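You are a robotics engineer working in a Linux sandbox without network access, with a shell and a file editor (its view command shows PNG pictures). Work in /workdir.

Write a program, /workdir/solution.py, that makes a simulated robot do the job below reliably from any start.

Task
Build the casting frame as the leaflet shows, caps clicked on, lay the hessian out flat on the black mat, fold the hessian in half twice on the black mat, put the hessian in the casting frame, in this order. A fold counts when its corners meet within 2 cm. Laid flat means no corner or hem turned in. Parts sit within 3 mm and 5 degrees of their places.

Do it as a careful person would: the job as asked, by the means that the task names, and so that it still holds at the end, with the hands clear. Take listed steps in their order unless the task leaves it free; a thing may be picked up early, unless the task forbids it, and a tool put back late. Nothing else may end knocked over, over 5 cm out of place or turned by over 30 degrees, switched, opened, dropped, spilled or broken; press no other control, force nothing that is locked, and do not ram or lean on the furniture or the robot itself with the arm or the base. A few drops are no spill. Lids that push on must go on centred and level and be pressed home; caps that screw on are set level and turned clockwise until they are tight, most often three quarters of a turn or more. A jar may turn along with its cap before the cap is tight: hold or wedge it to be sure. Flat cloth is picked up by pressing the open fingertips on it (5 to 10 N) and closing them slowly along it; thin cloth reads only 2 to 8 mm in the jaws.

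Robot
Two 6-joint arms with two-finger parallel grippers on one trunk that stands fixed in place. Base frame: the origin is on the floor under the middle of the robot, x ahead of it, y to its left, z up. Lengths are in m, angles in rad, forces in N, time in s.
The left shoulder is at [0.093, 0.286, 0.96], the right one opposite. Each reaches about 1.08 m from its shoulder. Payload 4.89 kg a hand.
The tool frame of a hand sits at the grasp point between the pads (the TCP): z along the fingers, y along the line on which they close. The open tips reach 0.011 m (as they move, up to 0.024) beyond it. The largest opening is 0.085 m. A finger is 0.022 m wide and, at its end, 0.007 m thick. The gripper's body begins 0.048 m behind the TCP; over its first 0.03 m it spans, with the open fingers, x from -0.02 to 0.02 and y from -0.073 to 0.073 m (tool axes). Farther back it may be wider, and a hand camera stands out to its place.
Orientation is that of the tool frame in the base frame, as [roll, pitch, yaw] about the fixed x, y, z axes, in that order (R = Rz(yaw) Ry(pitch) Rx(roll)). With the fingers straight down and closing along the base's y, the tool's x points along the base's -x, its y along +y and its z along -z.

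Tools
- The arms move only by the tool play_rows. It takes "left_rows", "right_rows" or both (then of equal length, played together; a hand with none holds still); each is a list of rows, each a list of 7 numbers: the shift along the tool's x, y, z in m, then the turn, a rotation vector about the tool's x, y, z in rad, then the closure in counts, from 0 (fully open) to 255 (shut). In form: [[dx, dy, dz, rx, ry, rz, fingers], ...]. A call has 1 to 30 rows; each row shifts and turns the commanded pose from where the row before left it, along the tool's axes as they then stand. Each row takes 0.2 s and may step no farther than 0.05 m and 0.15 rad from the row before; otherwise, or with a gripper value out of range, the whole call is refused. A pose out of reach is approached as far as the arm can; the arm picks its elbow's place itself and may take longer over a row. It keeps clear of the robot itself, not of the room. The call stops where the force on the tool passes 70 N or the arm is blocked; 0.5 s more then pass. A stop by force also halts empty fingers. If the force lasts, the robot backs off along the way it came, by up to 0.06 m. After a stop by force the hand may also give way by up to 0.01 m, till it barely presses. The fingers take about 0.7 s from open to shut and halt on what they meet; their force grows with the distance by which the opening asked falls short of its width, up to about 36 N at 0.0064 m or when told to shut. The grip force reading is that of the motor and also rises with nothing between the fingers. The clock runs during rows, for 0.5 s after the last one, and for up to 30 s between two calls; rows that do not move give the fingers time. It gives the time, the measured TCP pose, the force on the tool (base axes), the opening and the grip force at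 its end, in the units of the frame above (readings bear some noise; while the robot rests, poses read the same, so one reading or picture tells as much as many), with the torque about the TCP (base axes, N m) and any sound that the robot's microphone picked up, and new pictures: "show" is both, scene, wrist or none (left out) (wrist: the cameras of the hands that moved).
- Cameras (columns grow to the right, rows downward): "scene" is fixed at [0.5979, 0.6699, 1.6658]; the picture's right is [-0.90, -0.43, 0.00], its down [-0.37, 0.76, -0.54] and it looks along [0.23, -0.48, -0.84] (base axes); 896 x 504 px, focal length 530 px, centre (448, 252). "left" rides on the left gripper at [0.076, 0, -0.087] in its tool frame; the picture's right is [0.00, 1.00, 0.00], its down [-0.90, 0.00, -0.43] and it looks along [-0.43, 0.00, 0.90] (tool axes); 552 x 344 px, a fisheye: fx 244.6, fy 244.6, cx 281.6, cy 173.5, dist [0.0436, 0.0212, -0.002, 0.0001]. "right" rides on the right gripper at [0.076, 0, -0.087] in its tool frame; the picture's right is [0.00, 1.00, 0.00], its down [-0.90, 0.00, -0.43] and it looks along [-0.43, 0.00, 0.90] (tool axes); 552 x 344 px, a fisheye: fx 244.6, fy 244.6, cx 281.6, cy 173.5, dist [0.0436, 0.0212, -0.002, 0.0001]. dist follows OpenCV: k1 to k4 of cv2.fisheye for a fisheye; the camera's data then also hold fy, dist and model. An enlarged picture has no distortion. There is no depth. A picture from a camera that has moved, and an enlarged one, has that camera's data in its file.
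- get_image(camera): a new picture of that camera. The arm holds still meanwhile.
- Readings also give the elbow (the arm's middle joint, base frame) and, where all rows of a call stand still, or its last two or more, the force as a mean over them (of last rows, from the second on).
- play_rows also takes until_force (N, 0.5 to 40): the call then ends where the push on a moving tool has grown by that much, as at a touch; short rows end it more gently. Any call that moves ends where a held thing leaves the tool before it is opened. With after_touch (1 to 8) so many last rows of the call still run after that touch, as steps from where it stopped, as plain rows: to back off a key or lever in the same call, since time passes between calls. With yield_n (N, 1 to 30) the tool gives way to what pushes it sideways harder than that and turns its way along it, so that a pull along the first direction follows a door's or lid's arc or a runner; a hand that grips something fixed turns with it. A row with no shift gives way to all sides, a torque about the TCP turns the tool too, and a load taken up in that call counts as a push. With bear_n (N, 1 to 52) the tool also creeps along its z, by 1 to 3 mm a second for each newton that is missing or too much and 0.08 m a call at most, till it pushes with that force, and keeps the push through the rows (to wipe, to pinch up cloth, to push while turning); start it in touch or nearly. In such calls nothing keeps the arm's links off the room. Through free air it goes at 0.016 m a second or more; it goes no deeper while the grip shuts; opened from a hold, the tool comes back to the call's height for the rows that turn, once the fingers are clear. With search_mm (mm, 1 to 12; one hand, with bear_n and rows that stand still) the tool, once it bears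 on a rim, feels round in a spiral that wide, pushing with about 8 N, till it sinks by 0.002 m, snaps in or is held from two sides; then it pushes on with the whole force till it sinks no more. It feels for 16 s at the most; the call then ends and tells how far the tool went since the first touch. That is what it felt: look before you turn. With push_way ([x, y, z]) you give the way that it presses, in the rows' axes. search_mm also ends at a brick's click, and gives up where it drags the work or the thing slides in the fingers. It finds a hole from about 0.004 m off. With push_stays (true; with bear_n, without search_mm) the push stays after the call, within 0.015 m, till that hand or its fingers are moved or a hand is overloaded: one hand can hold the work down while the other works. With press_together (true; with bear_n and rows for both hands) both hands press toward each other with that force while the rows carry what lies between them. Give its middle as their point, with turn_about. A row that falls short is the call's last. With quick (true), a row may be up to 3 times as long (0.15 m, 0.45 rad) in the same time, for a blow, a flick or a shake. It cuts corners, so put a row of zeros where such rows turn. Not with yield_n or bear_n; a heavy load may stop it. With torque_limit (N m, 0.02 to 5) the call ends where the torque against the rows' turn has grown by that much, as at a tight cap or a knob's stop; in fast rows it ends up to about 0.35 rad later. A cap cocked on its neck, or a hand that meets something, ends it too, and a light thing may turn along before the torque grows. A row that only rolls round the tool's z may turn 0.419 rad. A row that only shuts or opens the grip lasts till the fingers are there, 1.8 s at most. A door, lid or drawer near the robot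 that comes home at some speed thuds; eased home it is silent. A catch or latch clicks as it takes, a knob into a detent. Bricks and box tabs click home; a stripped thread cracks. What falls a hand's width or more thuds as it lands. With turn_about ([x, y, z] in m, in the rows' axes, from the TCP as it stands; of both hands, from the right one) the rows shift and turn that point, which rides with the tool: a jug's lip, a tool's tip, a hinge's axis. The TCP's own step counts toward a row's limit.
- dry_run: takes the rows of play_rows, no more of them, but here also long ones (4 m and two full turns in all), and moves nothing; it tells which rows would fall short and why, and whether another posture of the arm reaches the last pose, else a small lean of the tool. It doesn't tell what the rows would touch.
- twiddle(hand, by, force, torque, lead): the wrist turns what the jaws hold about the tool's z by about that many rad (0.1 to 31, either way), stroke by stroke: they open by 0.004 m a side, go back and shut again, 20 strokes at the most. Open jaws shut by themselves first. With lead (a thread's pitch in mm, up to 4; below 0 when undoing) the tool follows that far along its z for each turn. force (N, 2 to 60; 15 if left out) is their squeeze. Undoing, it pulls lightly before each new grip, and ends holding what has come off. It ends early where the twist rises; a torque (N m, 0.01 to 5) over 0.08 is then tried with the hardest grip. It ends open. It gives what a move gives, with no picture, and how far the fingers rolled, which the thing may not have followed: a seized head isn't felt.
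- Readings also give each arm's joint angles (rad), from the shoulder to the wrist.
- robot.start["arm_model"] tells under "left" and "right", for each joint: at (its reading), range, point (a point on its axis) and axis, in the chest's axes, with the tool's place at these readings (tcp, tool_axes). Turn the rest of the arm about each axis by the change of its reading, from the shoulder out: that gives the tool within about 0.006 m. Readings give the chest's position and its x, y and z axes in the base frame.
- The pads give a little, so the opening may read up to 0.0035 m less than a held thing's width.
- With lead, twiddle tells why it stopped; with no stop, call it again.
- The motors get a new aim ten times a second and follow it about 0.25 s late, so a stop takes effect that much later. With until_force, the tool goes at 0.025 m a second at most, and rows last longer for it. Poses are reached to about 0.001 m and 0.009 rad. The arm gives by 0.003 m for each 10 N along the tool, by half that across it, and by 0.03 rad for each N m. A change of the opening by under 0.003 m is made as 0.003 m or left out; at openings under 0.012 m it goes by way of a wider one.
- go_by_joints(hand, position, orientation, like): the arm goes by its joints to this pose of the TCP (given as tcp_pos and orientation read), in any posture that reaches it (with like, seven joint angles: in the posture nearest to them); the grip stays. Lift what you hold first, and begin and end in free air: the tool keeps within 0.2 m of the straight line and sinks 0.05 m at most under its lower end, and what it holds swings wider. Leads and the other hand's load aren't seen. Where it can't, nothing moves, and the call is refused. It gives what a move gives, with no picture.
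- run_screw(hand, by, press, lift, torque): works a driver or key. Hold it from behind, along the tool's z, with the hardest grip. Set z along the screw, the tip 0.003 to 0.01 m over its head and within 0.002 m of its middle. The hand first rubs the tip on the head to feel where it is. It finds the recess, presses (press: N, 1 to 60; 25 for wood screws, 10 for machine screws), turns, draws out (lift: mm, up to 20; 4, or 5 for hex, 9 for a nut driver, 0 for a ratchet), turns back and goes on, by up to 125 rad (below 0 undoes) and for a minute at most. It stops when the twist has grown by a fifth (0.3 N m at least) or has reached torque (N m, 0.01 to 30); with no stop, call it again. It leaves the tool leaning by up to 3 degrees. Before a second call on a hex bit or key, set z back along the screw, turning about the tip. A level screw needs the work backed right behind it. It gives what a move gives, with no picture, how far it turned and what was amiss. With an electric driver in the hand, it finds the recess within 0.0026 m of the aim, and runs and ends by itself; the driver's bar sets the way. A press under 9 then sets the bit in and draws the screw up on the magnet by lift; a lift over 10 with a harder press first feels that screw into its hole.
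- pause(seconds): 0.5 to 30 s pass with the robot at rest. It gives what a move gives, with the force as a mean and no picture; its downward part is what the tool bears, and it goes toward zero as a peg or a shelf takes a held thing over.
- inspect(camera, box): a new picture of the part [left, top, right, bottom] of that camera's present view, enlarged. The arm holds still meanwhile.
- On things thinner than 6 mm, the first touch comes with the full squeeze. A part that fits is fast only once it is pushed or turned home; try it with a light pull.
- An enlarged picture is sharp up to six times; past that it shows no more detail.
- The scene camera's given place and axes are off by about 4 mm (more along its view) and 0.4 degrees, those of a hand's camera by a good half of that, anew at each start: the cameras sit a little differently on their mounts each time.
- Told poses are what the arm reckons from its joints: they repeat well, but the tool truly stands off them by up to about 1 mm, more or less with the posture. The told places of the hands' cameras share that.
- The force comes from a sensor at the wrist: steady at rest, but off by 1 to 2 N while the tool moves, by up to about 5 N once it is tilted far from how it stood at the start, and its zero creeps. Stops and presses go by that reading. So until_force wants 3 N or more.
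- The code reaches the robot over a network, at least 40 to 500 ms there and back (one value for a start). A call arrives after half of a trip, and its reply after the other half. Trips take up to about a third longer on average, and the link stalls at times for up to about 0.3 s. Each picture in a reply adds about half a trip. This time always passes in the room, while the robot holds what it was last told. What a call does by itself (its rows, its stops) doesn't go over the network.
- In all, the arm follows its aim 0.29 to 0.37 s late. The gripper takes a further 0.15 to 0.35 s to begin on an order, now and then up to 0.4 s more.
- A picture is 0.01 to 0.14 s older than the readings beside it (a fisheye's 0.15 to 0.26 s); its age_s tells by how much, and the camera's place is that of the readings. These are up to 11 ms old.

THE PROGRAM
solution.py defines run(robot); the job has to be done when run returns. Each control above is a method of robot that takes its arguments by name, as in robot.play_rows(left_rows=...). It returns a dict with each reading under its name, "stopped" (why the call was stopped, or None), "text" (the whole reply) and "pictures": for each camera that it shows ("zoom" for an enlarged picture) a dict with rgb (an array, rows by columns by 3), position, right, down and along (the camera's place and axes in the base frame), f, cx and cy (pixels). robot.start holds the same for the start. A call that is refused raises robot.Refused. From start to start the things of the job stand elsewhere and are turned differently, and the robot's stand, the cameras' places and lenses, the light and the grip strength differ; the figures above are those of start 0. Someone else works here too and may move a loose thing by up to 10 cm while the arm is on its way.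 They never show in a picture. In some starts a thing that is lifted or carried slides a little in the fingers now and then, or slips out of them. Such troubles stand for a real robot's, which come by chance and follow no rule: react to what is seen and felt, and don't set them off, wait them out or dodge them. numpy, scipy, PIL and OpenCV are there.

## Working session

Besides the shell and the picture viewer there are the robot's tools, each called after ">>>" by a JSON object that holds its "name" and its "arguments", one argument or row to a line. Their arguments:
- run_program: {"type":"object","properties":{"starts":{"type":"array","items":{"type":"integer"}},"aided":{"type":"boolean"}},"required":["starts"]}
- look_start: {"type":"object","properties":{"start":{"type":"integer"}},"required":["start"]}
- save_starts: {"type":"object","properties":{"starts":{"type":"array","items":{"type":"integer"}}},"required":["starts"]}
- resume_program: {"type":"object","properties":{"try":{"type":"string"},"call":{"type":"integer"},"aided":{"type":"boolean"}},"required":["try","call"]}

Start 0 reads:
time_s: 0.0
left_tcp_pos: [0.6393, 0.4252, 1.0427]
left_orientation: [3.141, 0.0, -3.142]
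left_force: [0.0, 0.0, 0.0]
left_ft_torque: [0.0, 0.0, 0.0]
left_grip_width: 0.0853
left_gripper_force: 0.0
left_joint angles: [-0.243, 0.195, 0.0, 1.613, 1.808, 1.571, -0.243]
left_elbow: [0.142, 0.4331, 1.3771]
right_tcp_pos: [0.5537, -0.0887, 1.086]
right_orientation: [3.14, 0.002, -3.141]
right_force: [0.0, 0.0, 0.0]
right_ft_torque: [0.0, 0.0, 0.0]
right_grip_width: 0.0853
right_gripper_force: 0.1
right_joint angles: [0.363, 0.213, 0.0, 1.48, 1.695, 1.569, 0.365]
right_elbow: [0.1409, -0.3822, 1.3748]
chest position: [0.0002, -0.0, 0.9601]
chest axes: [[1.0, 0.0, 0.0], [0.0, 1.0, 0.0], [0.0, 0.0, 1.0]]
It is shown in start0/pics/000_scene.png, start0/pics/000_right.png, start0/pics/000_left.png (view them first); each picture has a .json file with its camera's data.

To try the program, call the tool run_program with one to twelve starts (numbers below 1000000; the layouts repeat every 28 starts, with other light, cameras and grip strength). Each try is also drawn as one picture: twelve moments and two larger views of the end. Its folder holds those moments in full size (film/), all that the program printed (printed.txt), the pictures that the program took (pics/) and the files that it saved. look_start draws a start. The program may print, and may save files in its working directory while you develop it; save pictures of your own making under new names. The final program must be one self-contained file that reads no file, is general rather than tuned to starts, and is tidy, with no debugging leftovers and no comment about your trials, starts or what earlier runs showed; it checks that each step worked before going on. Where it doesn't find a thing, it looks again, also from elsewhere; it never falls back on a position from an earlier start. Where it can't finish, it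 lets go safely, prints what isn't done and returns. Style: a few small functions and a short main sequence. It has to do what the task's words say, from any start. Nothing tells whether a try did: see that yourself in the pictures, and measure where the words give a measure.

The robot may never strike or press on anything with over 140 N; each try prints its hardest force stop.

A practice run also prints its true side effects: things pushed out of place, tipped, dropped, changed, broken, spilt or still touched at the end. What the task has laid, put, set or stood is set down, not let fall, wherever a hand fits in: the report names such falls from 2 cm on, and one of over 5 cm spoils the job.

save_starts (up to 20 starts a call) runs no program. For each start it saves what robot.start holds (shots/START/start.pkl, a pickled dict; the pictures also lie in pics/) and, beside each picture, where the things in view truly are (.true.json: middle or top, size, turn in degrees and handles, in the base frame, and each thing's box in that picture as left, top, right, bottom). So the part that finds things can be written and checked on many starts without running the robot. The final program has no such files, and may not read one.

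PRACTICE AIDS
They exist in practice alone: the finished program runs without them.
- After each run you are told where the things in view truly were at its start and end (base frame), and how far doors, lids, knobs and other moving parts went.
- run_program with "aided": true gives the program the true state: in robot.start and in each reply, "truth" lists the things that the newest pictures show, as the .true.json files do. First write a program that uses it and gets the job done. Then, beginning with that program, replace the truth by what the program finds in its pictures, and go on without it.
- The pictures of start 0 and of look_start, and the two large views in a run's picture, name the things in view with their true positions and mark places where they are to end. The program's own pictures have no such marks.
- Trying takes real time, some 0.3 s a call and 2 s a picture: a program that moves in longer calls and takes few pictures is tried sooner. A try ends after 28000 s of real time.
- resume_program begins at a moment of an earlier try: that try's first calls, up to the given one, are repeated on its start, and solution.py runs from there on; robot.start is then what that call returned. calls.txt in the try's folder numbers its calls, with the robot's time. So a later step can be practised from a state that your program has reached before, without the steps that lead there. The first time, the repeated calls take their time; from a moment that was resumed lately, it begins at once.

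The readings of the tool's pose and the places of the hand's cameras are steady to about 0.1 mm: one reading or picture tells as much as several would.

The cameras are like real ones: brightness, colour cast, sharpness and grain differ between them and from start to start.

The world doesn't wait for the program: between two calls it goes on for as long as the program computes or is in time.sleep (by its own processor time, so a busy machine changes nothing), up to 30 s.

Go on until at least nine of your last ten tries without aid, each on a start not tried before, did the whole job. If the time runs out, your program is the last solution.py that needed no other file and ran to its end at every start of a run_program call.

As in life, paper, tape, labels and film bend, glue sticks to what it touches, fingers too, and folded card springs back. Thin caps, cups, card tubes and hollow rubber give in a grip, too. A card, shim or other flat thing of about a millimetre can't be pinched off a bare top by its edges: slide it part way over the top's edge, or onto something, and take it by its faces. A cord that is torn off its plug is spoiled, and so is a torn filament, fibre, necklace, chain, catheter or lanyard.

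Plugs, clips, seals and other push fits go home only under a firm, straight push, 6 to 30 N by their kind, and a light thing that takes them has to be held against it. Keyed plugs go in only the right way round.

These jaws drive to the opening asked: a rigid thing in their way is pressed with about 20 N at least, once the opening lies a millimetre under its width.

```bash
cd /workdir; ls -laR . | head -50; cat start0/pics/*.json; nproc; free -g; python3 -V
```

```text
.:
total 16
drwxr-xr-x  4 agent agent 4096 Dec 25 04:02 .
drwxr-xr-x 22 root  root  4096 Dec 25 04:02 ..
drwxr-xr-x  2 agent agent 4096 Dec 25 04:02 pics
drwxr-xr-x  3 agent agent 4096 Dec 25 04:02 start0

./pics:
total 8
drwxr-xr-x 2 agent agent 4096 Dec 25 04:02 .
drwxr-xr-x 4 agent agent 4096 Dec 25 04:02 ..

./start0:
total 12
drwxr-xr-x 3 agent agent 4096 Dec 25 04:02 .
drwxr-xr-x 4 agent agent 4096 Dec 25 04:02 ..
drwxr-xr-x 2 agent agent 4096 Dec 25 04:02 pics

./start0/pics:
total 1148
drwxr-xr-x 2 agent agent   4096 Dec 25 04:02 .
drwxr-xr-x 3 agent agent   4096 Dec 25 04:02 ..
-rw-r--r-- 1 agent agent    267 Jan  1  1970 000_left.json
-rw-r--r-- 1 agent agent 299243 Jan  1  1970 000_left.png
-rw-r--r-- 1 agent agent    271 Jan  1  1970 000_right.json
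-rw-r--r-- 1 agent agent 272331 Jan  1  1970 000_right.png
-rw-r--r-- 1 agent agent    198 Jan  1  1970 000_scene.json
-rw-r--r-- 1 agent agent 574087 Jan  1  1970 000_scene.png
{"position": [0.5644, 0.4261, 1.1294], "right": [0.0, 1.0, -0.001], "down": [0.9026, 0.0003, 0.4305], "along": [0.4305, -0.0009, -0.9026], "f": 244.6, "cx": 281.6, "cy": 173.5, "fy": 244.6, "dist": [0.0436, 0.0212, -0.002, 0.0001], "model": "fisheye", "age_s": 0.181}{"position": [0.4775, -0.0883, 1.1724], "right": [0.0006, 1.0, 0.0009], "down": [0.9023, -0.0009, 0.4311], "along": [0.4311, 0.0005, -0.9023], "f": 244.6, "cx": 281.6, "cy": 173.5, "fy": 244.6, "dist": [0.0436, 0.0212, -0.002, 0.0001], "model": "fisheye", "age_s": 0.194}{"position": [0.5979, 0.6699, 1.6658], "right": [-0.9014, -0.433, 0.0], "down": [-0.3657, 0.7613, -0.5355], "along": [0.2318, -0.4827, -0.8445], "f": 530.0, "cx": 448.0, "cy": 252.0, "age_s": 0.114}2
               total        used        free      shared  buff/cache   available
Mem:               3           0           3           0           0           3
Swap:              0           0           0
Python 3.13.15
```

View /workdir/start0/pics/000_scene.png

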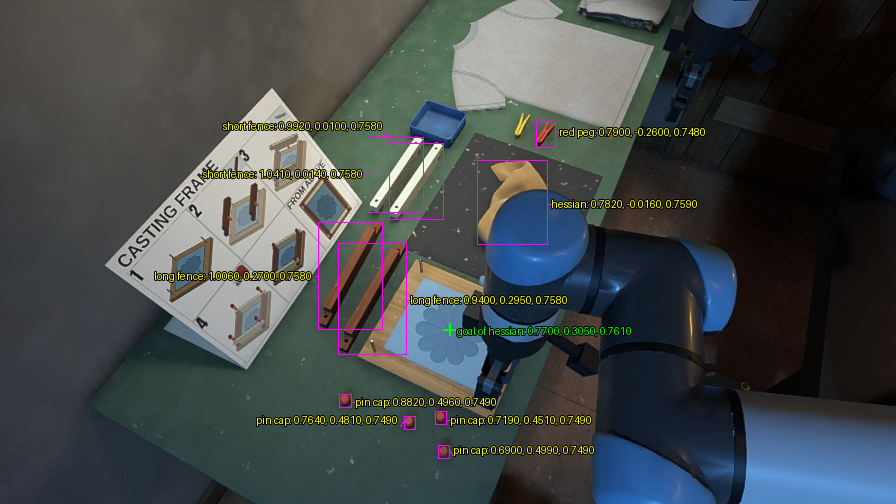

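View /workdir/start0/pics/000_right.png

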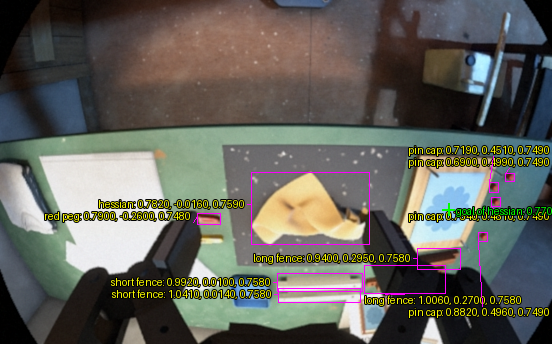

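View /workdir/start0/pics/000_left.png

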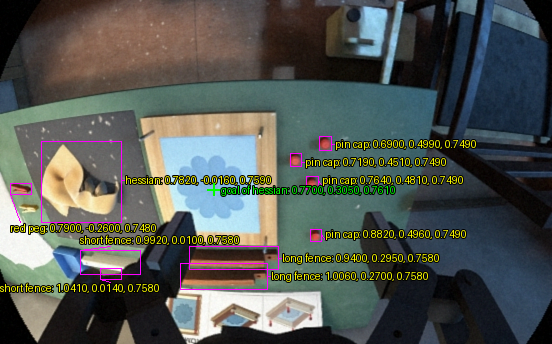

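>>> {"name": "save_starts", "arguments": {
  "starts": [0,1,2,3,4,5,6,7,8,9,10,11,12,13,14,15,16,17,18,19]
}}

```text
shots/0: start.pkl, pics/000_scene.true.json, pics/000_right.true.json, pics/000_left.true.json
shots/1: start.pkl, pics/000_scene.true.json, pics/000_right.true.json, pics/000_left.true.json
shots/2: start.pkl, pics/000_scene.true.json, pics/000_right.true.json, pics/000_left.true.json
shots/3: start.pkl, pics/000_scene.true.json, pics/000_right.true.json, pics/000_left.true.json
shots/4: start.pkl, pics/000_scene.true.json, pics/000_right.true.json, pics/000_left.true.json
shots/5: start.pkl, pics/000_scene.true.json, pics/000_right.true.json, pics/000_left.true.json
shots/6: start.pkl, pics/000_scene.true.json, pics/000_right.true.json, pics/000_left.true.json
shots/7: start.pkl, pics/000_scene.true.json, pics/000_right.true.json, pics/000_left.true.json
shots/8: start.pkl, pics/000_scene.true.json, pics/000_right.true.json, pics/000_left.true.json
shots/9: start.pkl, pics/000_scene.true.json, pics/000_right.true.json, pics/000_left.true.json
shots/10: start.pkl, pics/000_scene.true.json, pics/000_right.true.json, pics/000_left.true.json
shots/11: start.pkl, pics/000_scene.true.json, pics/000_right.true.json, pics/000_left.true.json
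shots/12: start.pkl, pics/000_scene.true.json, pics/000_right.true.json, pics/000_left.true.json
shots/13: start.pkl, pics/000_scene.true.json, pics/000_right.true.json, pics/000_left.true.json
shots/14: start.pkl, pics/000_scene.true.json, pics/000_right.true.json, pics/000_left.true.json
shots/15: start.pkl, pics/000_scene.true.json, pics/000_right.true.json, pics/000_left.true.json
shots/16: start.pkl, pics/000_scene.true.json, pics/000_right.true.json, pics/000_left.true.json
shots/17: start.pkl, pics/000_scene.true.json, pics/000_right.true.json, pics/000_left.true.json
shots/18: start.pkl, pics/000_scene.true.json, pics/000_right.true.json, pics/000_left.true.json
shots/19: start.pkl, pics/000_scene.true.json, pics/000_right.true.json, pics/000_left.true.json
```

```bash
cd /workdir; ls -R shots | head -30; pip list 2>/dev/null
```

```text
shots:
0
1
10
11
12
13
14
15
16
17
18
19
2
3
4
5
6
7
8
9

shots/0:
pics
start.pkl

shots/0/pics:
000_left.json
000_left.png
000_left.true.json
```

```bash
cd /workdir; cat shots/0/pics/000_scene.true.json; echo; cat shots/0/pics/000_left.true.json; echo; python3 -c "
import pickle,pprint
s=pickle.load(open('shots/0/start.pkl','rb'))
for k,v in s.items():
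    if k=='pictures':
        for c,p in v.items(): print(c,{a:(b if a!='rgb' else b.shape) for a,b in p.items()})
    else: print(k); pprint.pprint(v,width=200)
import numpy,scipy,cv2,PIL
print(numpy.__version__,scipy.__version__,cv2.__version__,PIL.__version__)
"; python3 -c "import matplotlib" ; python3 -c "import mujoco"; python3 -c "import torch"; which gcc g++
```

```text
{"time_s": 0.0, "things": [{"name": "long fence", "centre": [0.94, 0.295, 0.758], "size": [0.248, 0.018, 0.036], "yaw": -88.0, "tilt": 0, "foot_top_z": [0.74, 0.776], "box": [338, 243, 406, 354]}, {"name": "short fence", "centre": [0.992, 0.01, 0.758], "size": [0.218, 0.018, 0.036], "yaw": -90.0, "tilt": 0, "foot_top_z": [0.74, 0.776], "box": [389, 143, 443, 219]}, {"name": "long fence", "centre": [1.006, 0.27, 0.758], "size": [0.248, 0.018, 0.036], "yaw": -85.0, "tilt": 0, "foot_top_z": [0.74, 0.776], "box": [318, 222, 382, 329]}, {"name": "short fence", "centre": [1.041, 0.014, 0.758], "size": [0.218, 0.018, 0.036], "yaw": -89.0, "tilt": 0, "foot_top_z": [0.74, 0.776], "box": [369, 137, 423, 212]}, {"name": "pin cap", "centre": [0.69, 0.499, 0.749], "size": [0.018, 0.018, 0.018], "yaw": 3.0, "tilt": 0, "foot_top_z": [0.74, 0.758], "box": [438, 445, 449, 458]}, {"name": "pin cap", "centre": [0.764, 0.481, 0.749], "size": [0.018, 0.018, 0.018], "yaw": -34.0, "tilt": 0, "foot_top_z": [0.74, 0.758], "box": [404, 416, 415, 429]}, {"name": "pin cap", "centre": [0.719, 0.451, 0.749], "size": [0.018, 0.018, 0.018], "yaw": 1.0, "tilt": 0, "foot_top_z": [0.74, 0.758], "box": [435, 411, 446, 424]}, {"name": "pin cap", "centre": [0.882, 0.496, 0.749], "size": [0.018, 0.018, 0.018], "yaw": -22.0, "tilt": 0, "foot_top_z": [0.74, 0.758], "box": [339, 394, 351, 407]}, {"name": "hessian", "centre": [0.782, -0.016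, 0.759], "corners": [[0.804, 0.091, 0.768], [0.679, -0.031, 0.743], [0.784, -0.144, 0.762], [0.867, -0.114, 0.743]], "top_z": 0.798, "own_corners": [[0.764, 0.093, 0.743], [0.796, -0.004, 0.743], [0.867, -0.114, 0.743], [0.679, -0.031, 0.743]], "lies_open": 0.35, "box": [477, 160, 547, 244]}, {"name": "black mat", "top": [0.785, -0.015, 0.742], "size": [0.37, 0.32], "yaw": -90.0}, {"name": "casting frame", "top": [0.77, 0.305, 0.761], "size": [0.166, 0.196], "yaw": -90.0}, {"name": "red peg", "centre": [0.79, -0.26, 0.748], "size": [0.076, 0.02, 0.016], "yaw": -95.0, "tilt": 0, "foot_top_z": [0.74, 0.756], "box": [536, 121, 555, 147]}]}
{"time_s": 0.0, "things": [{"name": "long fence", "centre": [0.94, 0.295, 0.758], "size": [0.248, 0.018, 0.036], "yaw": -88.0, "tilt": 0, "foot_top_z": [0.74, 0.776], "box": [189, 246, 278, 269]}, {"name": "short fence", "centre": [0.992, 0.01, 0.758], "size": [0.218, 0.018, 0.036], "yaw": -90.0, "tilt": 0, "foot_top_z": [0.74, 0.776], "box": [80, 250, 140, 274]}, {"name": "long fence", "centre": [1.006, 0.27, 0.758], "size": [0.248, 0.018, 0.036], "yaw": -85.0, "tilt": 0, "foot_top_z": [0.74, 0.776], "box": [180, 263, 267, 289]}, {"name": "short fence", "centre": [1.041, 0.014, 0.758], "size": [0.218, 0.018, 0.036], "yaw": -89.0, "tilt": 0, "foot_top_z": [0.74, 0.776], "box": [100, 268, 121, 279]}, {"name": "pin cap", "centre": [0.69, 0.499, 0.749], "size": [0.018, 0.018, 0.018], "yaw": 3.0, "tilt": 0, "foot_top_z": [0.74, 0.758], "box": [319, 136, 331, 150]}, {"name": "pin cap", "centre": [0.764, 0.481, 0.749], "size": [0.018, 0.018, 0.018], "yaw": -34.0, "tilt": 0, "foot_top_z": [0.74, 0.758], "box": [306, 176, 318, 189]}, {"name": "pin cap", "centre": [0.719, 0.451, 0.749], "size": [0.018, 0.018, 0.018], "yaw": 1.0, "tilt": 0, "foot_top_z":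 [0.74, 0.758], "box": [290, 153, 301, 166]}, {"name": "pin cap", "centre": [0.882, 0.496, 0.749], "size": [0.018, 0.018, 0.018], "yaw": -22.0, "tilt": 0, "foot_top_z": [0.74, 0.758], "box": [310, 229, 321, 241]}, {"name": "hessian", "centre": [0.782, -0.016, 0.759], "corners": [[0.804, 0.091, 0.768], [0.679, -0.031, 0.743], [0.784, -0.144, 0.762], [0.867, -0.114, 0.743]], "top_z": 0.798, "own_corners": [[0.764, 0.093, 0.743], [0.796, -0.004, 0.743], [0.867, -0.114, 0.743], [0.679, -0.031, 0.743]], "lies_open": 0.35, "box": [41, 141, 121, 222]}, {"name": "black mat", "top": [0.785, -0.015, 0.742], "size": [0.37, 0.32], "yaw": -90.0}, {"name": "casting frame", "top": [0.77, 0.305, 0.761], "size": [0.166, 0.196], "yaw": -90.0}, {"name": "red peg", "centre": [0.79, -0.26, 0.748], "size": [0.076, 0.02, 0.016], "yaw": -95.0, "tilt": 0, "foot_top_z": [0.74, 0.756], "box": [10, 183, 31, 194]}]}
stopped
None
text
('time_s: 0.0\n'
 'left_tcp_pos: [0.6393, 0.4252, 1.0427]\n'
 'left_orientation: [3.141, 0.0, -3.142]\n'
 'left_force: [0.0, 0.0, 0.0]\n'
 'left_ft_torque: [0.0, 0.0, 0.0]\n'
 'left_grip_width: 0.0853\n'
 'left_gripper_force: 0.0\n'
 'left_joint angles: [-0.243, 0.195, 0.0, 1.613, 1.808, 1.571, -0.243]\n'
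 'left_elbow: [0.142, 0.4331, 1.3771]\n'
 'right_tcp_pos: [0.5537, -0.0887, 1.086]\n'
 'right_orientation: [3.14, 0.002, -3.141]\n'
 'right_force: [0.0, 0.0, 0.0]\n'
 'right_ft_torque: [0.0, 0.0, 0.0]\n'
 'right_grip_width: 0.0853\n'
 'right_gripper_force: 0.1\n'
 'right_joint angles: [0.363, 0.213, 0.0, 1.48, 1.695, 1.569, 0.365]\n'
 'right_elbow: [0.1409, -0.3822, 1.3748]\n'
 'chest position: [0.0002, -0.0, 0.9601]\n'
 'chest axes: [[1.0, 0.0, 0.0], [0.0, 1.0, 0.0], [0.0, 0.0, 1.0]]')
time_s
0.0
left_tcp_pos
[0.6393, 0.4252, 1.0427]
left_orientation
[3.141, 0.0, -3.142]
left_force
[0.0, 0.0, 0.0]
left_ft_torque
[0.0, 0.0, 0.0]
left_grip_width
0.0853
left_gripper_force
0.0
left_joint angles
[-0.243, 0.195, 0.0, 1.613, 1.808, 1.571, -0.243]
left_elbow
[0.142, 0.4331, 1.3771]
right_tcp_pos
[0.5537, -0.0887, 1.086]
right_orientation
[3.14, 0.002, -3.141]
right_force
[0.0, 0.0, 0.0]
right_ft_torque
[0.0, 0.0, 0.0]
right_grip_width
0.0853
right_gripper_force
0.1
right_joint angles
[0.363, 0.213, 0.0, 1.48, 1.695, 1.569, 0.365]
right_elbow
[0.1409, -0.3822, 1.3748]
chest position
[0.0002, -0.0, 0.9601]
chest axes
[[1.0, 0.0, 0.0], [0.0, 1.0, 0.0], [0.0, 0.0, 1.0]]
scene {'position': array([0.5979, 0.6699, 1.6658]), 'right': array([-0.9014, -0.433 ,  0.    ]), 'down': array([-0.3657,  0.7613, -0.5355]), 'along': array([ 0.2318, -0.4827, -0.8445]), 'f': 530.0, 'cx': 448.0, 'cy': 252.0, 'age_s': 0.114, 'rgb': (504, 896, 3)}
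right {'position': array([ 0.4775, -0.0883,  1.1724]), 'right': array([6.e-04, 1.e+00, 9.e-04]), 'down': array([ 9.023e-01, -9.000e-04,  4.311e-01]), 'along': array([ 4.311e-01,  5.000e-04, -9.023e-01]), 'f': 244.6, 'cx': 281.6, 'cy': 173.5, 'fy': 244.6, 'dist': array([ 0.0436,  0.0212, -0.002 ,  0.0001]), 'model': 'fisheye', 'age_s': 0.194, 'rgb': (344, 552, 3)}
left {'position': array([0.5644, 0.4261, 1.1294]), 'right': array([ 0.   ,  1.   , -0.001]), 'down': array([9.026e-01, 3.000e-04, 4.305e-01]), 'along': array([ 4.305e-01, -9.000e-04, -9.026e-01]), 'f': 244.6, 'cx': 281.6, 'cy': 173.5, 'fy': 244.6, 'dist': array([ 0.0436,  0.0212, -0.002 ,  0.0001]), 'model': 'fisheye', 'age_s': 0.181, 'rgb': (344, 552, 3)}
arm_model
{'left': {'at': [-0.24278, 0.19548, 0.0, 1.61321, 1.80886, 1.57062, -0.24278],
          'axis': [[0.0, 0.0, -1.0], [-0.2404, 0.9707, 0.0], [0.0, 0.0, 0.0], [-0.2404, 0.9707, 0.0], [0.2404, -0.9707, 0.0], [0.9707, 0.2404, 0.0003], [-0.0003, 0.0002, 1.0]],
          'point': [[0.06, 0.42, 0.0], [0.0932, 0.286, 0.0], [0.0932, 0.286, 0.0], [0.1418, 0.433, 0.4169], [0.5116, 0.5246, 0.3246], [0.5421, 0.4013, 0.3246], [0.6392, 0.4254, 0.2246]],
          'range': [[-2.96706, 2.96706], [-1.65806, 1.95477], [0.0, 0.0], [0.03491, 2.86234], [-1.15192, 4.76475], [-2.96706, 2.96706], [-3.05433, 3.05433]],
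          'slides': [False, False, False, False, False, False, False],
          'tcp': [0.6393, 0.4253, 0.0826],
          'tool_axes': [[-1.0, -0.0001, -0.0003], [-0.0001, 1.0, -0.0002], [0.0003, -0.0002, -1.0]]},
 'right': {'at': [0.36338, 0.21241, 0.0, 1.48039, 1.69437, 1.56975, 0.3639],
           'axis': [[0.0, 0.0, 1.0], [-0.3555, 0.9347, 0.0], [0.0, 0.0, 0.0], [-0.3555, 0.9347, 0.0], [0.3555, -0.9347, 0.0], [-0.9347, -0.3555, -0.0017], [0.0012, 0.0016, -1.0]],
           'point': [[0.06, -0.42, 0.0], [0.011, -0.291, 0.0], [0.011, -0.291, 0.0], [0.1412, -0.3816, 0.4155], [0.5049, -0.2433, 0.3677], [0.4598, -0.1246, 0.3677], [0.5534, -0.0889, 0.2679]],
           'range': [[-2.96706, 2.96706], [-1.65806, 1.95477], [0.0, 0.0], [0.03491, 2.86234], [-1.15192, 4.76475], [-2.96706, 2.96706], [-3.05433, 3.05433]],
           'slides': [False, False, False, False, False, False, False],
           'tcp': [0.5535, -0.0887, 0.1259],
           'tool_axes': [[-1.0, 0.0006, -0.0012], [0.0006, 1.0, 0.0016], [0.0012, 0.0016, -1.0]]}}
2.3.5 1.16.1 4.12.0 12.3.0Traceback (most recent call last):
  File "<string>", line 1, in <module>
    import matplotlib
ModuleNotFoundError: No module named 'matplotlib'
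Traceback (most recent call last):
  File "<string>", line 1, in <module>
    import torch
ModuleNotFoundError: No module named 'torch'
which: no gcc in (/usr/local/sbin:/usr/local/bin:/usr/sbin:/usr/bin:/sbin:/bin)
which: no g++ in (/usr/local/sbin:/usr/local/bin:/usr/sbin:/usr/bin:/sbin:/bin)
```

View /workdir/shots/0/pics/000_scene.png

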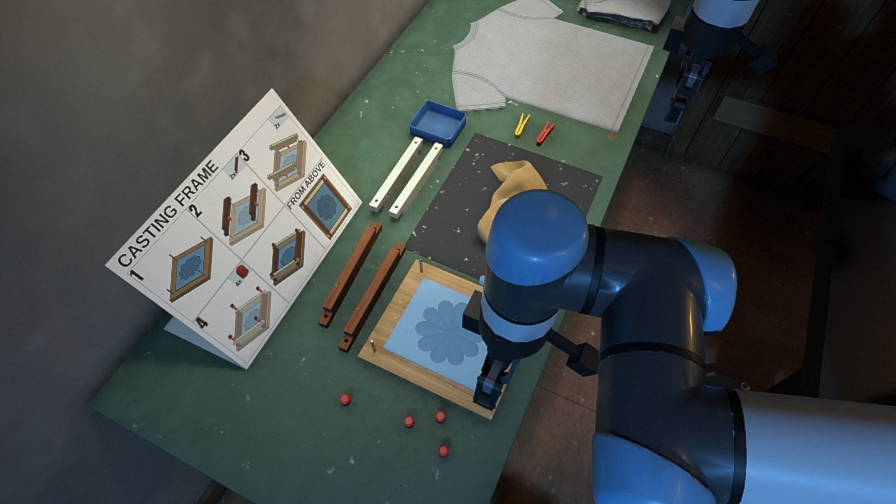

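>>> {"name": "save_starts", "arguments": {
  "starts": [20,21,22,23,24,25,26,27,28,29,30,31,32,33,34,35,36,37,38,39]
}}

```text
shots/20: start.pkl, pics/000_scene.true.json, pics/000_right.true.json, pics/000_left.true.json
shots/21: start.pkl, pics/000_scene.true.json, pics/000_right.true.json, pics/000_left.true.json
shots/22: start.pkl, pics/000_scene.true.json, pics/000_right.true.json, pics/000_left.true.json
shots/23: start.pkl, pics/000_scene.true.json, pics/000_right.true.json, pics/000_left.true.json
shots/24: start.pkl, pics/000_scene.true.json, pics/000_right.true.json, pics/000_left.true.json
shots/25: start.pkl, pics/000_scene.true.json, pics/000_right.true.json, pics/000_left.true.json
shots/26: start.pkl, pics/000_scene.true.json, pics/000_right.true.json, pics/000_left.true.json
shots/27: start.pkl, pics/000_scene.true.json, pics/000_right.true.json, pics/000_left.true.json
shots/28: start.pkl, pics/000_scene.true.json, pics/000_right.true.json, pics/000_left.true.json
shots/29: start.pkl, pics/000_scene.true.json, pics/000_right.true.json, pics/000_left.true.json
shots/30: start.pkl, pics/000_scene.true.json, pics/000_right.true.json, pics/000_left.true.json
shots/31: start.pkl, pics/000_scene.true.json, pics/000_right.true.json, pics/000_left.true.json
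shots/32: start.pkl, pics/000_scene.true.json, pics/000_right.true.json, pics/000_left.true.json
shots/33: start.pkl, pics/000_scene.true.json, pics/000_right.true.json, pics/000_left.true.json
shots/34: start.pkl, pics/000_scene.true.json, pics/000_right.true.json, pics/000_left.true.json
shots/35: start.pkl, pics/000_scene.true.json, pics/000_right.true.json, pics/000_left.true.json
shots/36: start.pkl, pics/000_scene.true.json, pics/000_right.true.json, pics/000_left.true.json
shots/37: start.pkl, pics/000_scene.true.json, pics/000_right.true.json, pics/000_left.true.json
shots/38: start.pkl, pics/000_scene.true.json, pics/000_right.true.json, pics/000_left.true.json
shots/39: start.pkl, pics/000_scene.true.json, pics/000_right.true.json, pics/000_left.true.json
```

```bash
cd /workdir; mkdir -p v; cat > tile.py <<'E'
import cv2,numpy as np,sys
def tile(ims,cols,w=None,labels=None):
    out=[]
    for i,im in enumerate(ims):
        if isinstance(im,str): im=cv2.imread(im)
        if w: im=cv2.resize(im,(w,int(im.shape[0]*w/im.shape[1])),interpolation=cv2.INTER_AREA if w<im.shape[1] else cv2.INTER_CUBIC)
        im=im.copy()
        if labels: cv2.putText(im,str(labels[i]),(4,18),0,0.6,(0,255,255),2)
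        out.append(im)
    h=max(o.shape[0] for o in out); W=max(o.shape[1] for o in out)
    out=[cv2.copyMakeBorder(o,0,h-o.shape[0],0,W-o.shape[1],0) for o in out]
    while len(out)%cols: out.append(np.zeros_like(out[0]))
    return np.vstack([np.hstack(out[i:i+cols]) for i in range(0,len(out),cols)])
E
python3 -c "
from tile import *
for k in range(2):
    r=range(k*12+1,k*12+13)
    cv2.imwrite(f'v/s{k}.jpg',tile([f'shots/{i}/pics/000_scene.png' for i in r],3,660,list(r)))
"
python3 - <<'E'
import json,pickle
for i in range(40):
    s=pickle.load(open(f'/workdir/shots/{i}/start.pkl','rb'))
    T={}
    for c in ['scene','left','right']:
        for t in json.load(open(f'/workdir/shots/{i}/pics/000_{c}.true.json'))['things']:
            T[(t['name'],tuple(t.get('centre',t.get('top'))))]=t
    print(i,s['left_tcp_pos'],s['right_tcp_pos'],s['chest position'],s['pictures']['scene']['position'])
    o=''
    for (n,c),t in sorted(T.items()):
        if n in('pin cap',): o+=f' cap{list(c[:2])}'
        elif n=='hessian': o+=f' H{list(c)} open {t["lies_open"]}'
        else: o+=f' {n[:7]}{list(c)} {t["size"]} {t["yaw"]}'
    if i<6: print('   ',o)
E
```

```text
0 [0.6393, 0.4252, 1.0427] [0.5537, -0.0887, 1.086] [0.0002, -0.0, 0.9601] [0.5979 0.6699 1.6658]
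     black m[0.785, -0.015, 0.742] [0.37, 0.32] -90.0 casting[0.77, 0.305, 0.761] [0.166, 0.196] -90.0 H[0.782, -0.016, 0.759] open 0.35 long fe[0.94, 0.295, 0.758] [0.248, 0.018, 0.036] -88.0 long fe[1.006, 0.27, 0.758] [0.248, 0.018, 0.036] -85.0 cap[0.69, 0.499] cap[0.719, 0.451] cap[0.764, 0.481] cap[0.882, 0.496] red peg[0.79, -0.26, 0.748] [0.076, 0.02, 0.016] -95.0 short f[0.992, 0.01, 0.758] [0.218, 0.018, 0.036] -90.0 short f[1.041, 0.014, 0.758] [0.218, 0.018, 0.036] -89.0
1 [0.5051, 0.421, 1.0213] [0.6261, -0.1495, 1.0391] [-0.0, 0.0001, 0.96] [0.6476 0.8781 1.448 ]
     black m[0.785, -0.015, 0.742] [0.37, 0.32] -90.0 casting[0.77, 0.305, 0.761] [0.166, 0.196] -90.0 H[0.782, -0.016, 0.759] open 0.35 long fe[0.947, 0.317, 0.758] [0.248, 0.018, 0.036] -89.0 long fe[1.003, 0.32, 0.758] [0.248, 0.018, 0.036] -91.0 cap[0.654, 0.462] cap[0.71, 0.489] cap[0.808, 0.453] cap[0.947, 0.47] red peg[0.79, -0.26, 0.748] [0.076, 0.02, 0.016] -95.0 short f[0.977, 0.056, 0.758] [0.218, 0.018, 0.036] -92.0 short f[1.025, 0.028, 0.758] [0.218, 0.018, 0.036] -92.0 yellow [0.85, -0.26, 0.748] [0.076, 0.02, 0.016] -86.0
2 [0.5332, 0.4787, 1.0286] [0.5893, -0.1273, 1.0264] [0.0, -0.0001, 0.9598] [0.5633 0.6755 1.6461]
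     black m[0.785, -0.015, 0.742] [0.37, 0.32] -90.0 casting[0.77, 0.305, 0.761] [0.166, 0.196] -90.0 H[0.782, -0.016, 0.759] open 0.35 long fe[0.936, 0.335, 0.758] [0.248, 0.018, 0.036] -96.0 long fe[1.018, 0.332, 0.758] [0.248, 0.018, 0.036] -93.0 cap[0.642, 0.46] cap[0.733, 0.477] cap[0.804, 0.496] cap[0.852, 0.492] red peg[0.79, -0.26, 0.748] [0.076, 0.02, 0.016] -95.0 short f[0.979, 0.015, 0.758] [0.218, 0.018, 0.036] -86.0 short f[1.033, 0.025, 0.758] [0.218, 0.018, 0.036] -94.0 yellow [0.85, -0.26, 0.748] [0.076, 0.02, 0.016] -86.0
3 [0.5096, 0.4006, 1.067] [0.5439, -0.1347, 1.0784] [0.0001, 0.0001, 0.9602] [0.4821 0.7974 1.4636]
     black m[0.785, -0.015, 0.742] [0.37, 0.32] -90.0 casting[0.77, 0.305, 0.761] [0.166, 0.196] -90.0 H[0.782, -0.016, 0.759] open 0.35 long fe[0.944, 0.293, 0.759] [0.248, 0.018, 0.036] -92.0 long fe[1.025, 0.327, 0.758] [0.248, 0.018, 0.036] -75.0 cap[0.687, 0.496] cap[0.723, 0.47] cap[0.872, 0.49] cap[0.924, 0.457] red peg[0.79, -0.26, 0.748] [0.076, 0.02, 0.016] -95.0 short f[0.984, 0.016, 0.758] [0.218, 0.018, 0.036] -93.0 short f[1.044, 0.019, 0.758] [0.218, 0.018, 0.036] -88.0
4 [0.5354, 0.4205, 1.0362] [0.5582, -0.0579, 1.0421] [0.0001, -0.0001, 0.9599] [0.6115 0.789  1.5136]
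     black m[0.785, -0.015, 0.742] [0.37, 0.32] -90.0 casting[0.77, 0.305, 0.761] [0.166, 0.196] -90.0 H[0.782, -0.016, 0.759] open 0.35 long fe[0.937, 0.266, 0.759] [0.248, 0.018, 0.036] -89.0 long fe[1.011, 0.34, 0.758] [0.248, 0.018, 0.036] -80.0 cap[0.688, 0.491] cap[0.717, 0.454] cap[0.734, 0.499] cap[0.872, 0.452] red peg[0.79, -0.26, 0.748] [0.076, 0.02, 0.016] -95.0 short f[0.994, 0.053, 0.758] [0.218, 0.018, 0.036] -89.0 short f[1.046, 0.035, 0.758] [0.218, 0.018, 0.036] -92.0
5 [0.6006, 0.4842, 1.0748] [0.4726, -0.0386, 1.1103] [0.0001, 0.0003, 0.9601] [0.3335 0.9473 1.1374]
     black m[0.785, -0.015, 0.742] [0.37, 0.32] -90.0 casting[0.77, 0.305, 0.761] [0.166, 0.196] -90.0 H[0.782, -0.016, 0.759] open 0.35 long fe[0.934, 0.347, 0.758] [0.248, 0.018, 0.036] -86.0 long fe[0.993, 0.315, 0.758] [0.248, 0.018, 0.036] -97.0 cap[0.646, 0.475] cap[0.706, 0.49] cap[0.774, 0.486] cap[0.828, 0.503] short f[0.987, 0.051, 0.758] [0.218, 0.018, 0.036] -88.0 short f[1.03, 0.02, 0.758] [0.218, 0.018, 0.036] -90.0
6 [0.5866, 0.4121, 1.0629] [0.5569, -0.0619, 1.0757] [0.0, -0.0001, 0.9598] [0.4845 0.8675 1.4389]
7 [0.4844, 0.4207, 1.0622] [0.553, -0.0914, 1.0232] [0.0001, 0.0001, 0.9601] [0.4291 0.8574 1.9389]
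8 [0.5257, 0.3649, 1.0802] [0.5511, -0.1041, 1.0748] [-0.0, -0.0002, 0.9599] [0.5056 0.7147 1.6234]
9 [0.6497, 0.4013, 1.0216] [0.5572, -0.0622, 1.0207] [-0.0001, -0.0001, 0.9599] [0.542  1.2308 1.5394]
10 [0.5186, 0.4102, 1.0814] [0.6049, -0.0789, 1.036] [-0.0002, -0.0001, 0.9601] [0.5193 0.3022 1.7951]
11 [0.602, 0.3614, 1.0195] [0.5549, -0.0783, 1.0693] [-0.0, 0.0001, 0.96] [0.5609 0.8603 1.4789]
12 [0.5141, 0.4225, 1.0248] [0.5527, -0.0936, 1.0722] [-0.0001, -0.0, 0.96] [0.3692 0.5776 1.6702]
13 [0.4545, 0.3869, 1.076] [0.5447, -0.1293, 1.0933] [0.0001, -0.0001, 0.9601] [0.6103 0.7377 1.5952]
14 [0.4846, 0.3774, 1.0871] [0.6061, -0.0539, 1.0161] [-0.0, 0.0002, 0.9601] [0.5582 0.8276 1.4535]
15 [0.5698, 0.3935, 1.0932] [0.5573, -0.0579, 1.0326] [-0.0001, 0.0001, 0.9602] [0.5262 0.2911 1.7647]
16 [0.4742, 0.3967, 1.0482] [0.5549, -0.0778, 1.0945] [0.0, 0.0001, 0.96] [0.5914 0.9255 1.4146]
17 [0.6393, 0.4876, 1.032] [0.543, -0.1418, 1.1061] [0.0, 0.0001, 0.96] [0.3821 1.1667 1.5244]
18 [0.4927, 0.4086, 1.0538] [0.5546, -0.0837, 1.0019] [-0.0002, 0.0001, 0.9598] [0.4715 0.7456 1.559 ]
19 [0.6377, 0.4943, 1.0477] [0.6219, -0.1298, 1.0158] [0.0, -0.0001, 0.9601] [0.6434 0.9229 1.3386]
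20 [0.5178, 0.415, 1.1001] [0.4723, -0.0443, 1.0995] [0.0001, 0.0001, 0.9601] [0.5958 0.7641 1.5329]
21 [0.6154, 0.4529, 1.1084] [0.5408, -0.1455, 1.0498] [0.0002, 0.0001, 0.9598] [0.6705 0.6941 1.6882]
22 [0.5295, 0.313, 1.0026] [0.554, -0.0855, 1.0449] [-0.0001, -0.0001, 0.9599] [0.5757 0.8127 1.4961]
23 [0.5948, 0.4721, 1.09] [0.4728, -0.0401, 1.1011] [-0.0, -0.0, 0.9599] [0.6669 0.8437 1.5214]
24 [0.5143, 0.3601, 1.0074] [0.5461, -0.1288, 1.0387] [0.0001, -0.0, 0.96] [0.5097 0.7683 1.5341]
25 [0.6676, 0.4114, 1.0348] [0.5591, -0.0442, 1.0521] [0.0, 0.0002, 0.9599] [0.6433 0.9006 1.4086]
26 [0.5362, 0.3776, 1.1117] [0.5528, -0.0916, 1.0374] [0.0, 0.0002, 0.9601] [0.5854 0.7907 1.5237]
27 [0.618, 0.4687, 1.111] [0.5539, -0.0888, 1.058] [0.0001, 0.0, 0.9601] [0.3344 1.0966 1.6967]
28 [0.6105, 0.5046, 1.0588] [0.5573, -0.0636, 1.0483] [0.0, 0.0001, 0.9599] [0.6144 0.951  1.3602]
29 [0.4822, 0.363, 1.1015] [0.5934, -0.0879, 1.0488] [-0.0001, -0.0001, 0.9601] [0.3951 1.1378 1.6157]
30 [0.6032, 0.3806, 1.0527] [0.5489, -0.1132, 1.0637] [0.0, -0.0, 0.9599] [0.3818 1.3473 1.1293]
31 [0.6028, 0.4335, 1.0812] [0.5533, -0.0908, 1.0395] [0.0001, 0.0001, 0.96] [0.5439 0.9057 1.3415]
32 [0.5749, 0.4925, 1.0858] [0.4723, -0.0443, 1.0995] [0.0001, -0.0001, 0.9601] [0.427  0.8046 1.9139]
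33 [0.5251, 0.3166, 1.0518] [0.5483, -0.1152, 1.0817] [0.0001, -0.0, 0.9602] [0.2752 0.805  1.3675]
34 [0.5531, 0.4695, 1.0546] [0.5538, -0.0842, 1.0856] [-0.0003, -0.0001, 0.9602] [0.6313 0.769  1.5911]
35 [0.577, 0.4758, 1.0243] [0.5437, -0.1368, 1.099] [0.0001, -0.0001, 0.9598] [0.5412 0.8992 1.4369]
36 [0.5163, 0.3388, 1.028] [0.5559, -0.0702, 1.092] [0.0001, 0.0002, 0.96] [0.5112 0.8985 1.4258]
37 [0.6415, 0.462, 1.0382] [0.5421, -0.1429, 1.0339] [-0.0001, -0.0001, 0.96] [0.5407 0.8953 1.4046]
38 [0.5461, 0.404, 1.013] [0.5566, -0.0646, 1.0781] [-0.0, 0.0002, 0.9599] [0.2396 1.2765 1.2304]
39 [0.5756, 0.4423, 1.0039] [0.5416, -0.1436, 1.0866] [-0.0, 0.0001, 0.96] [0.4329 0.9594 1.8472]
```

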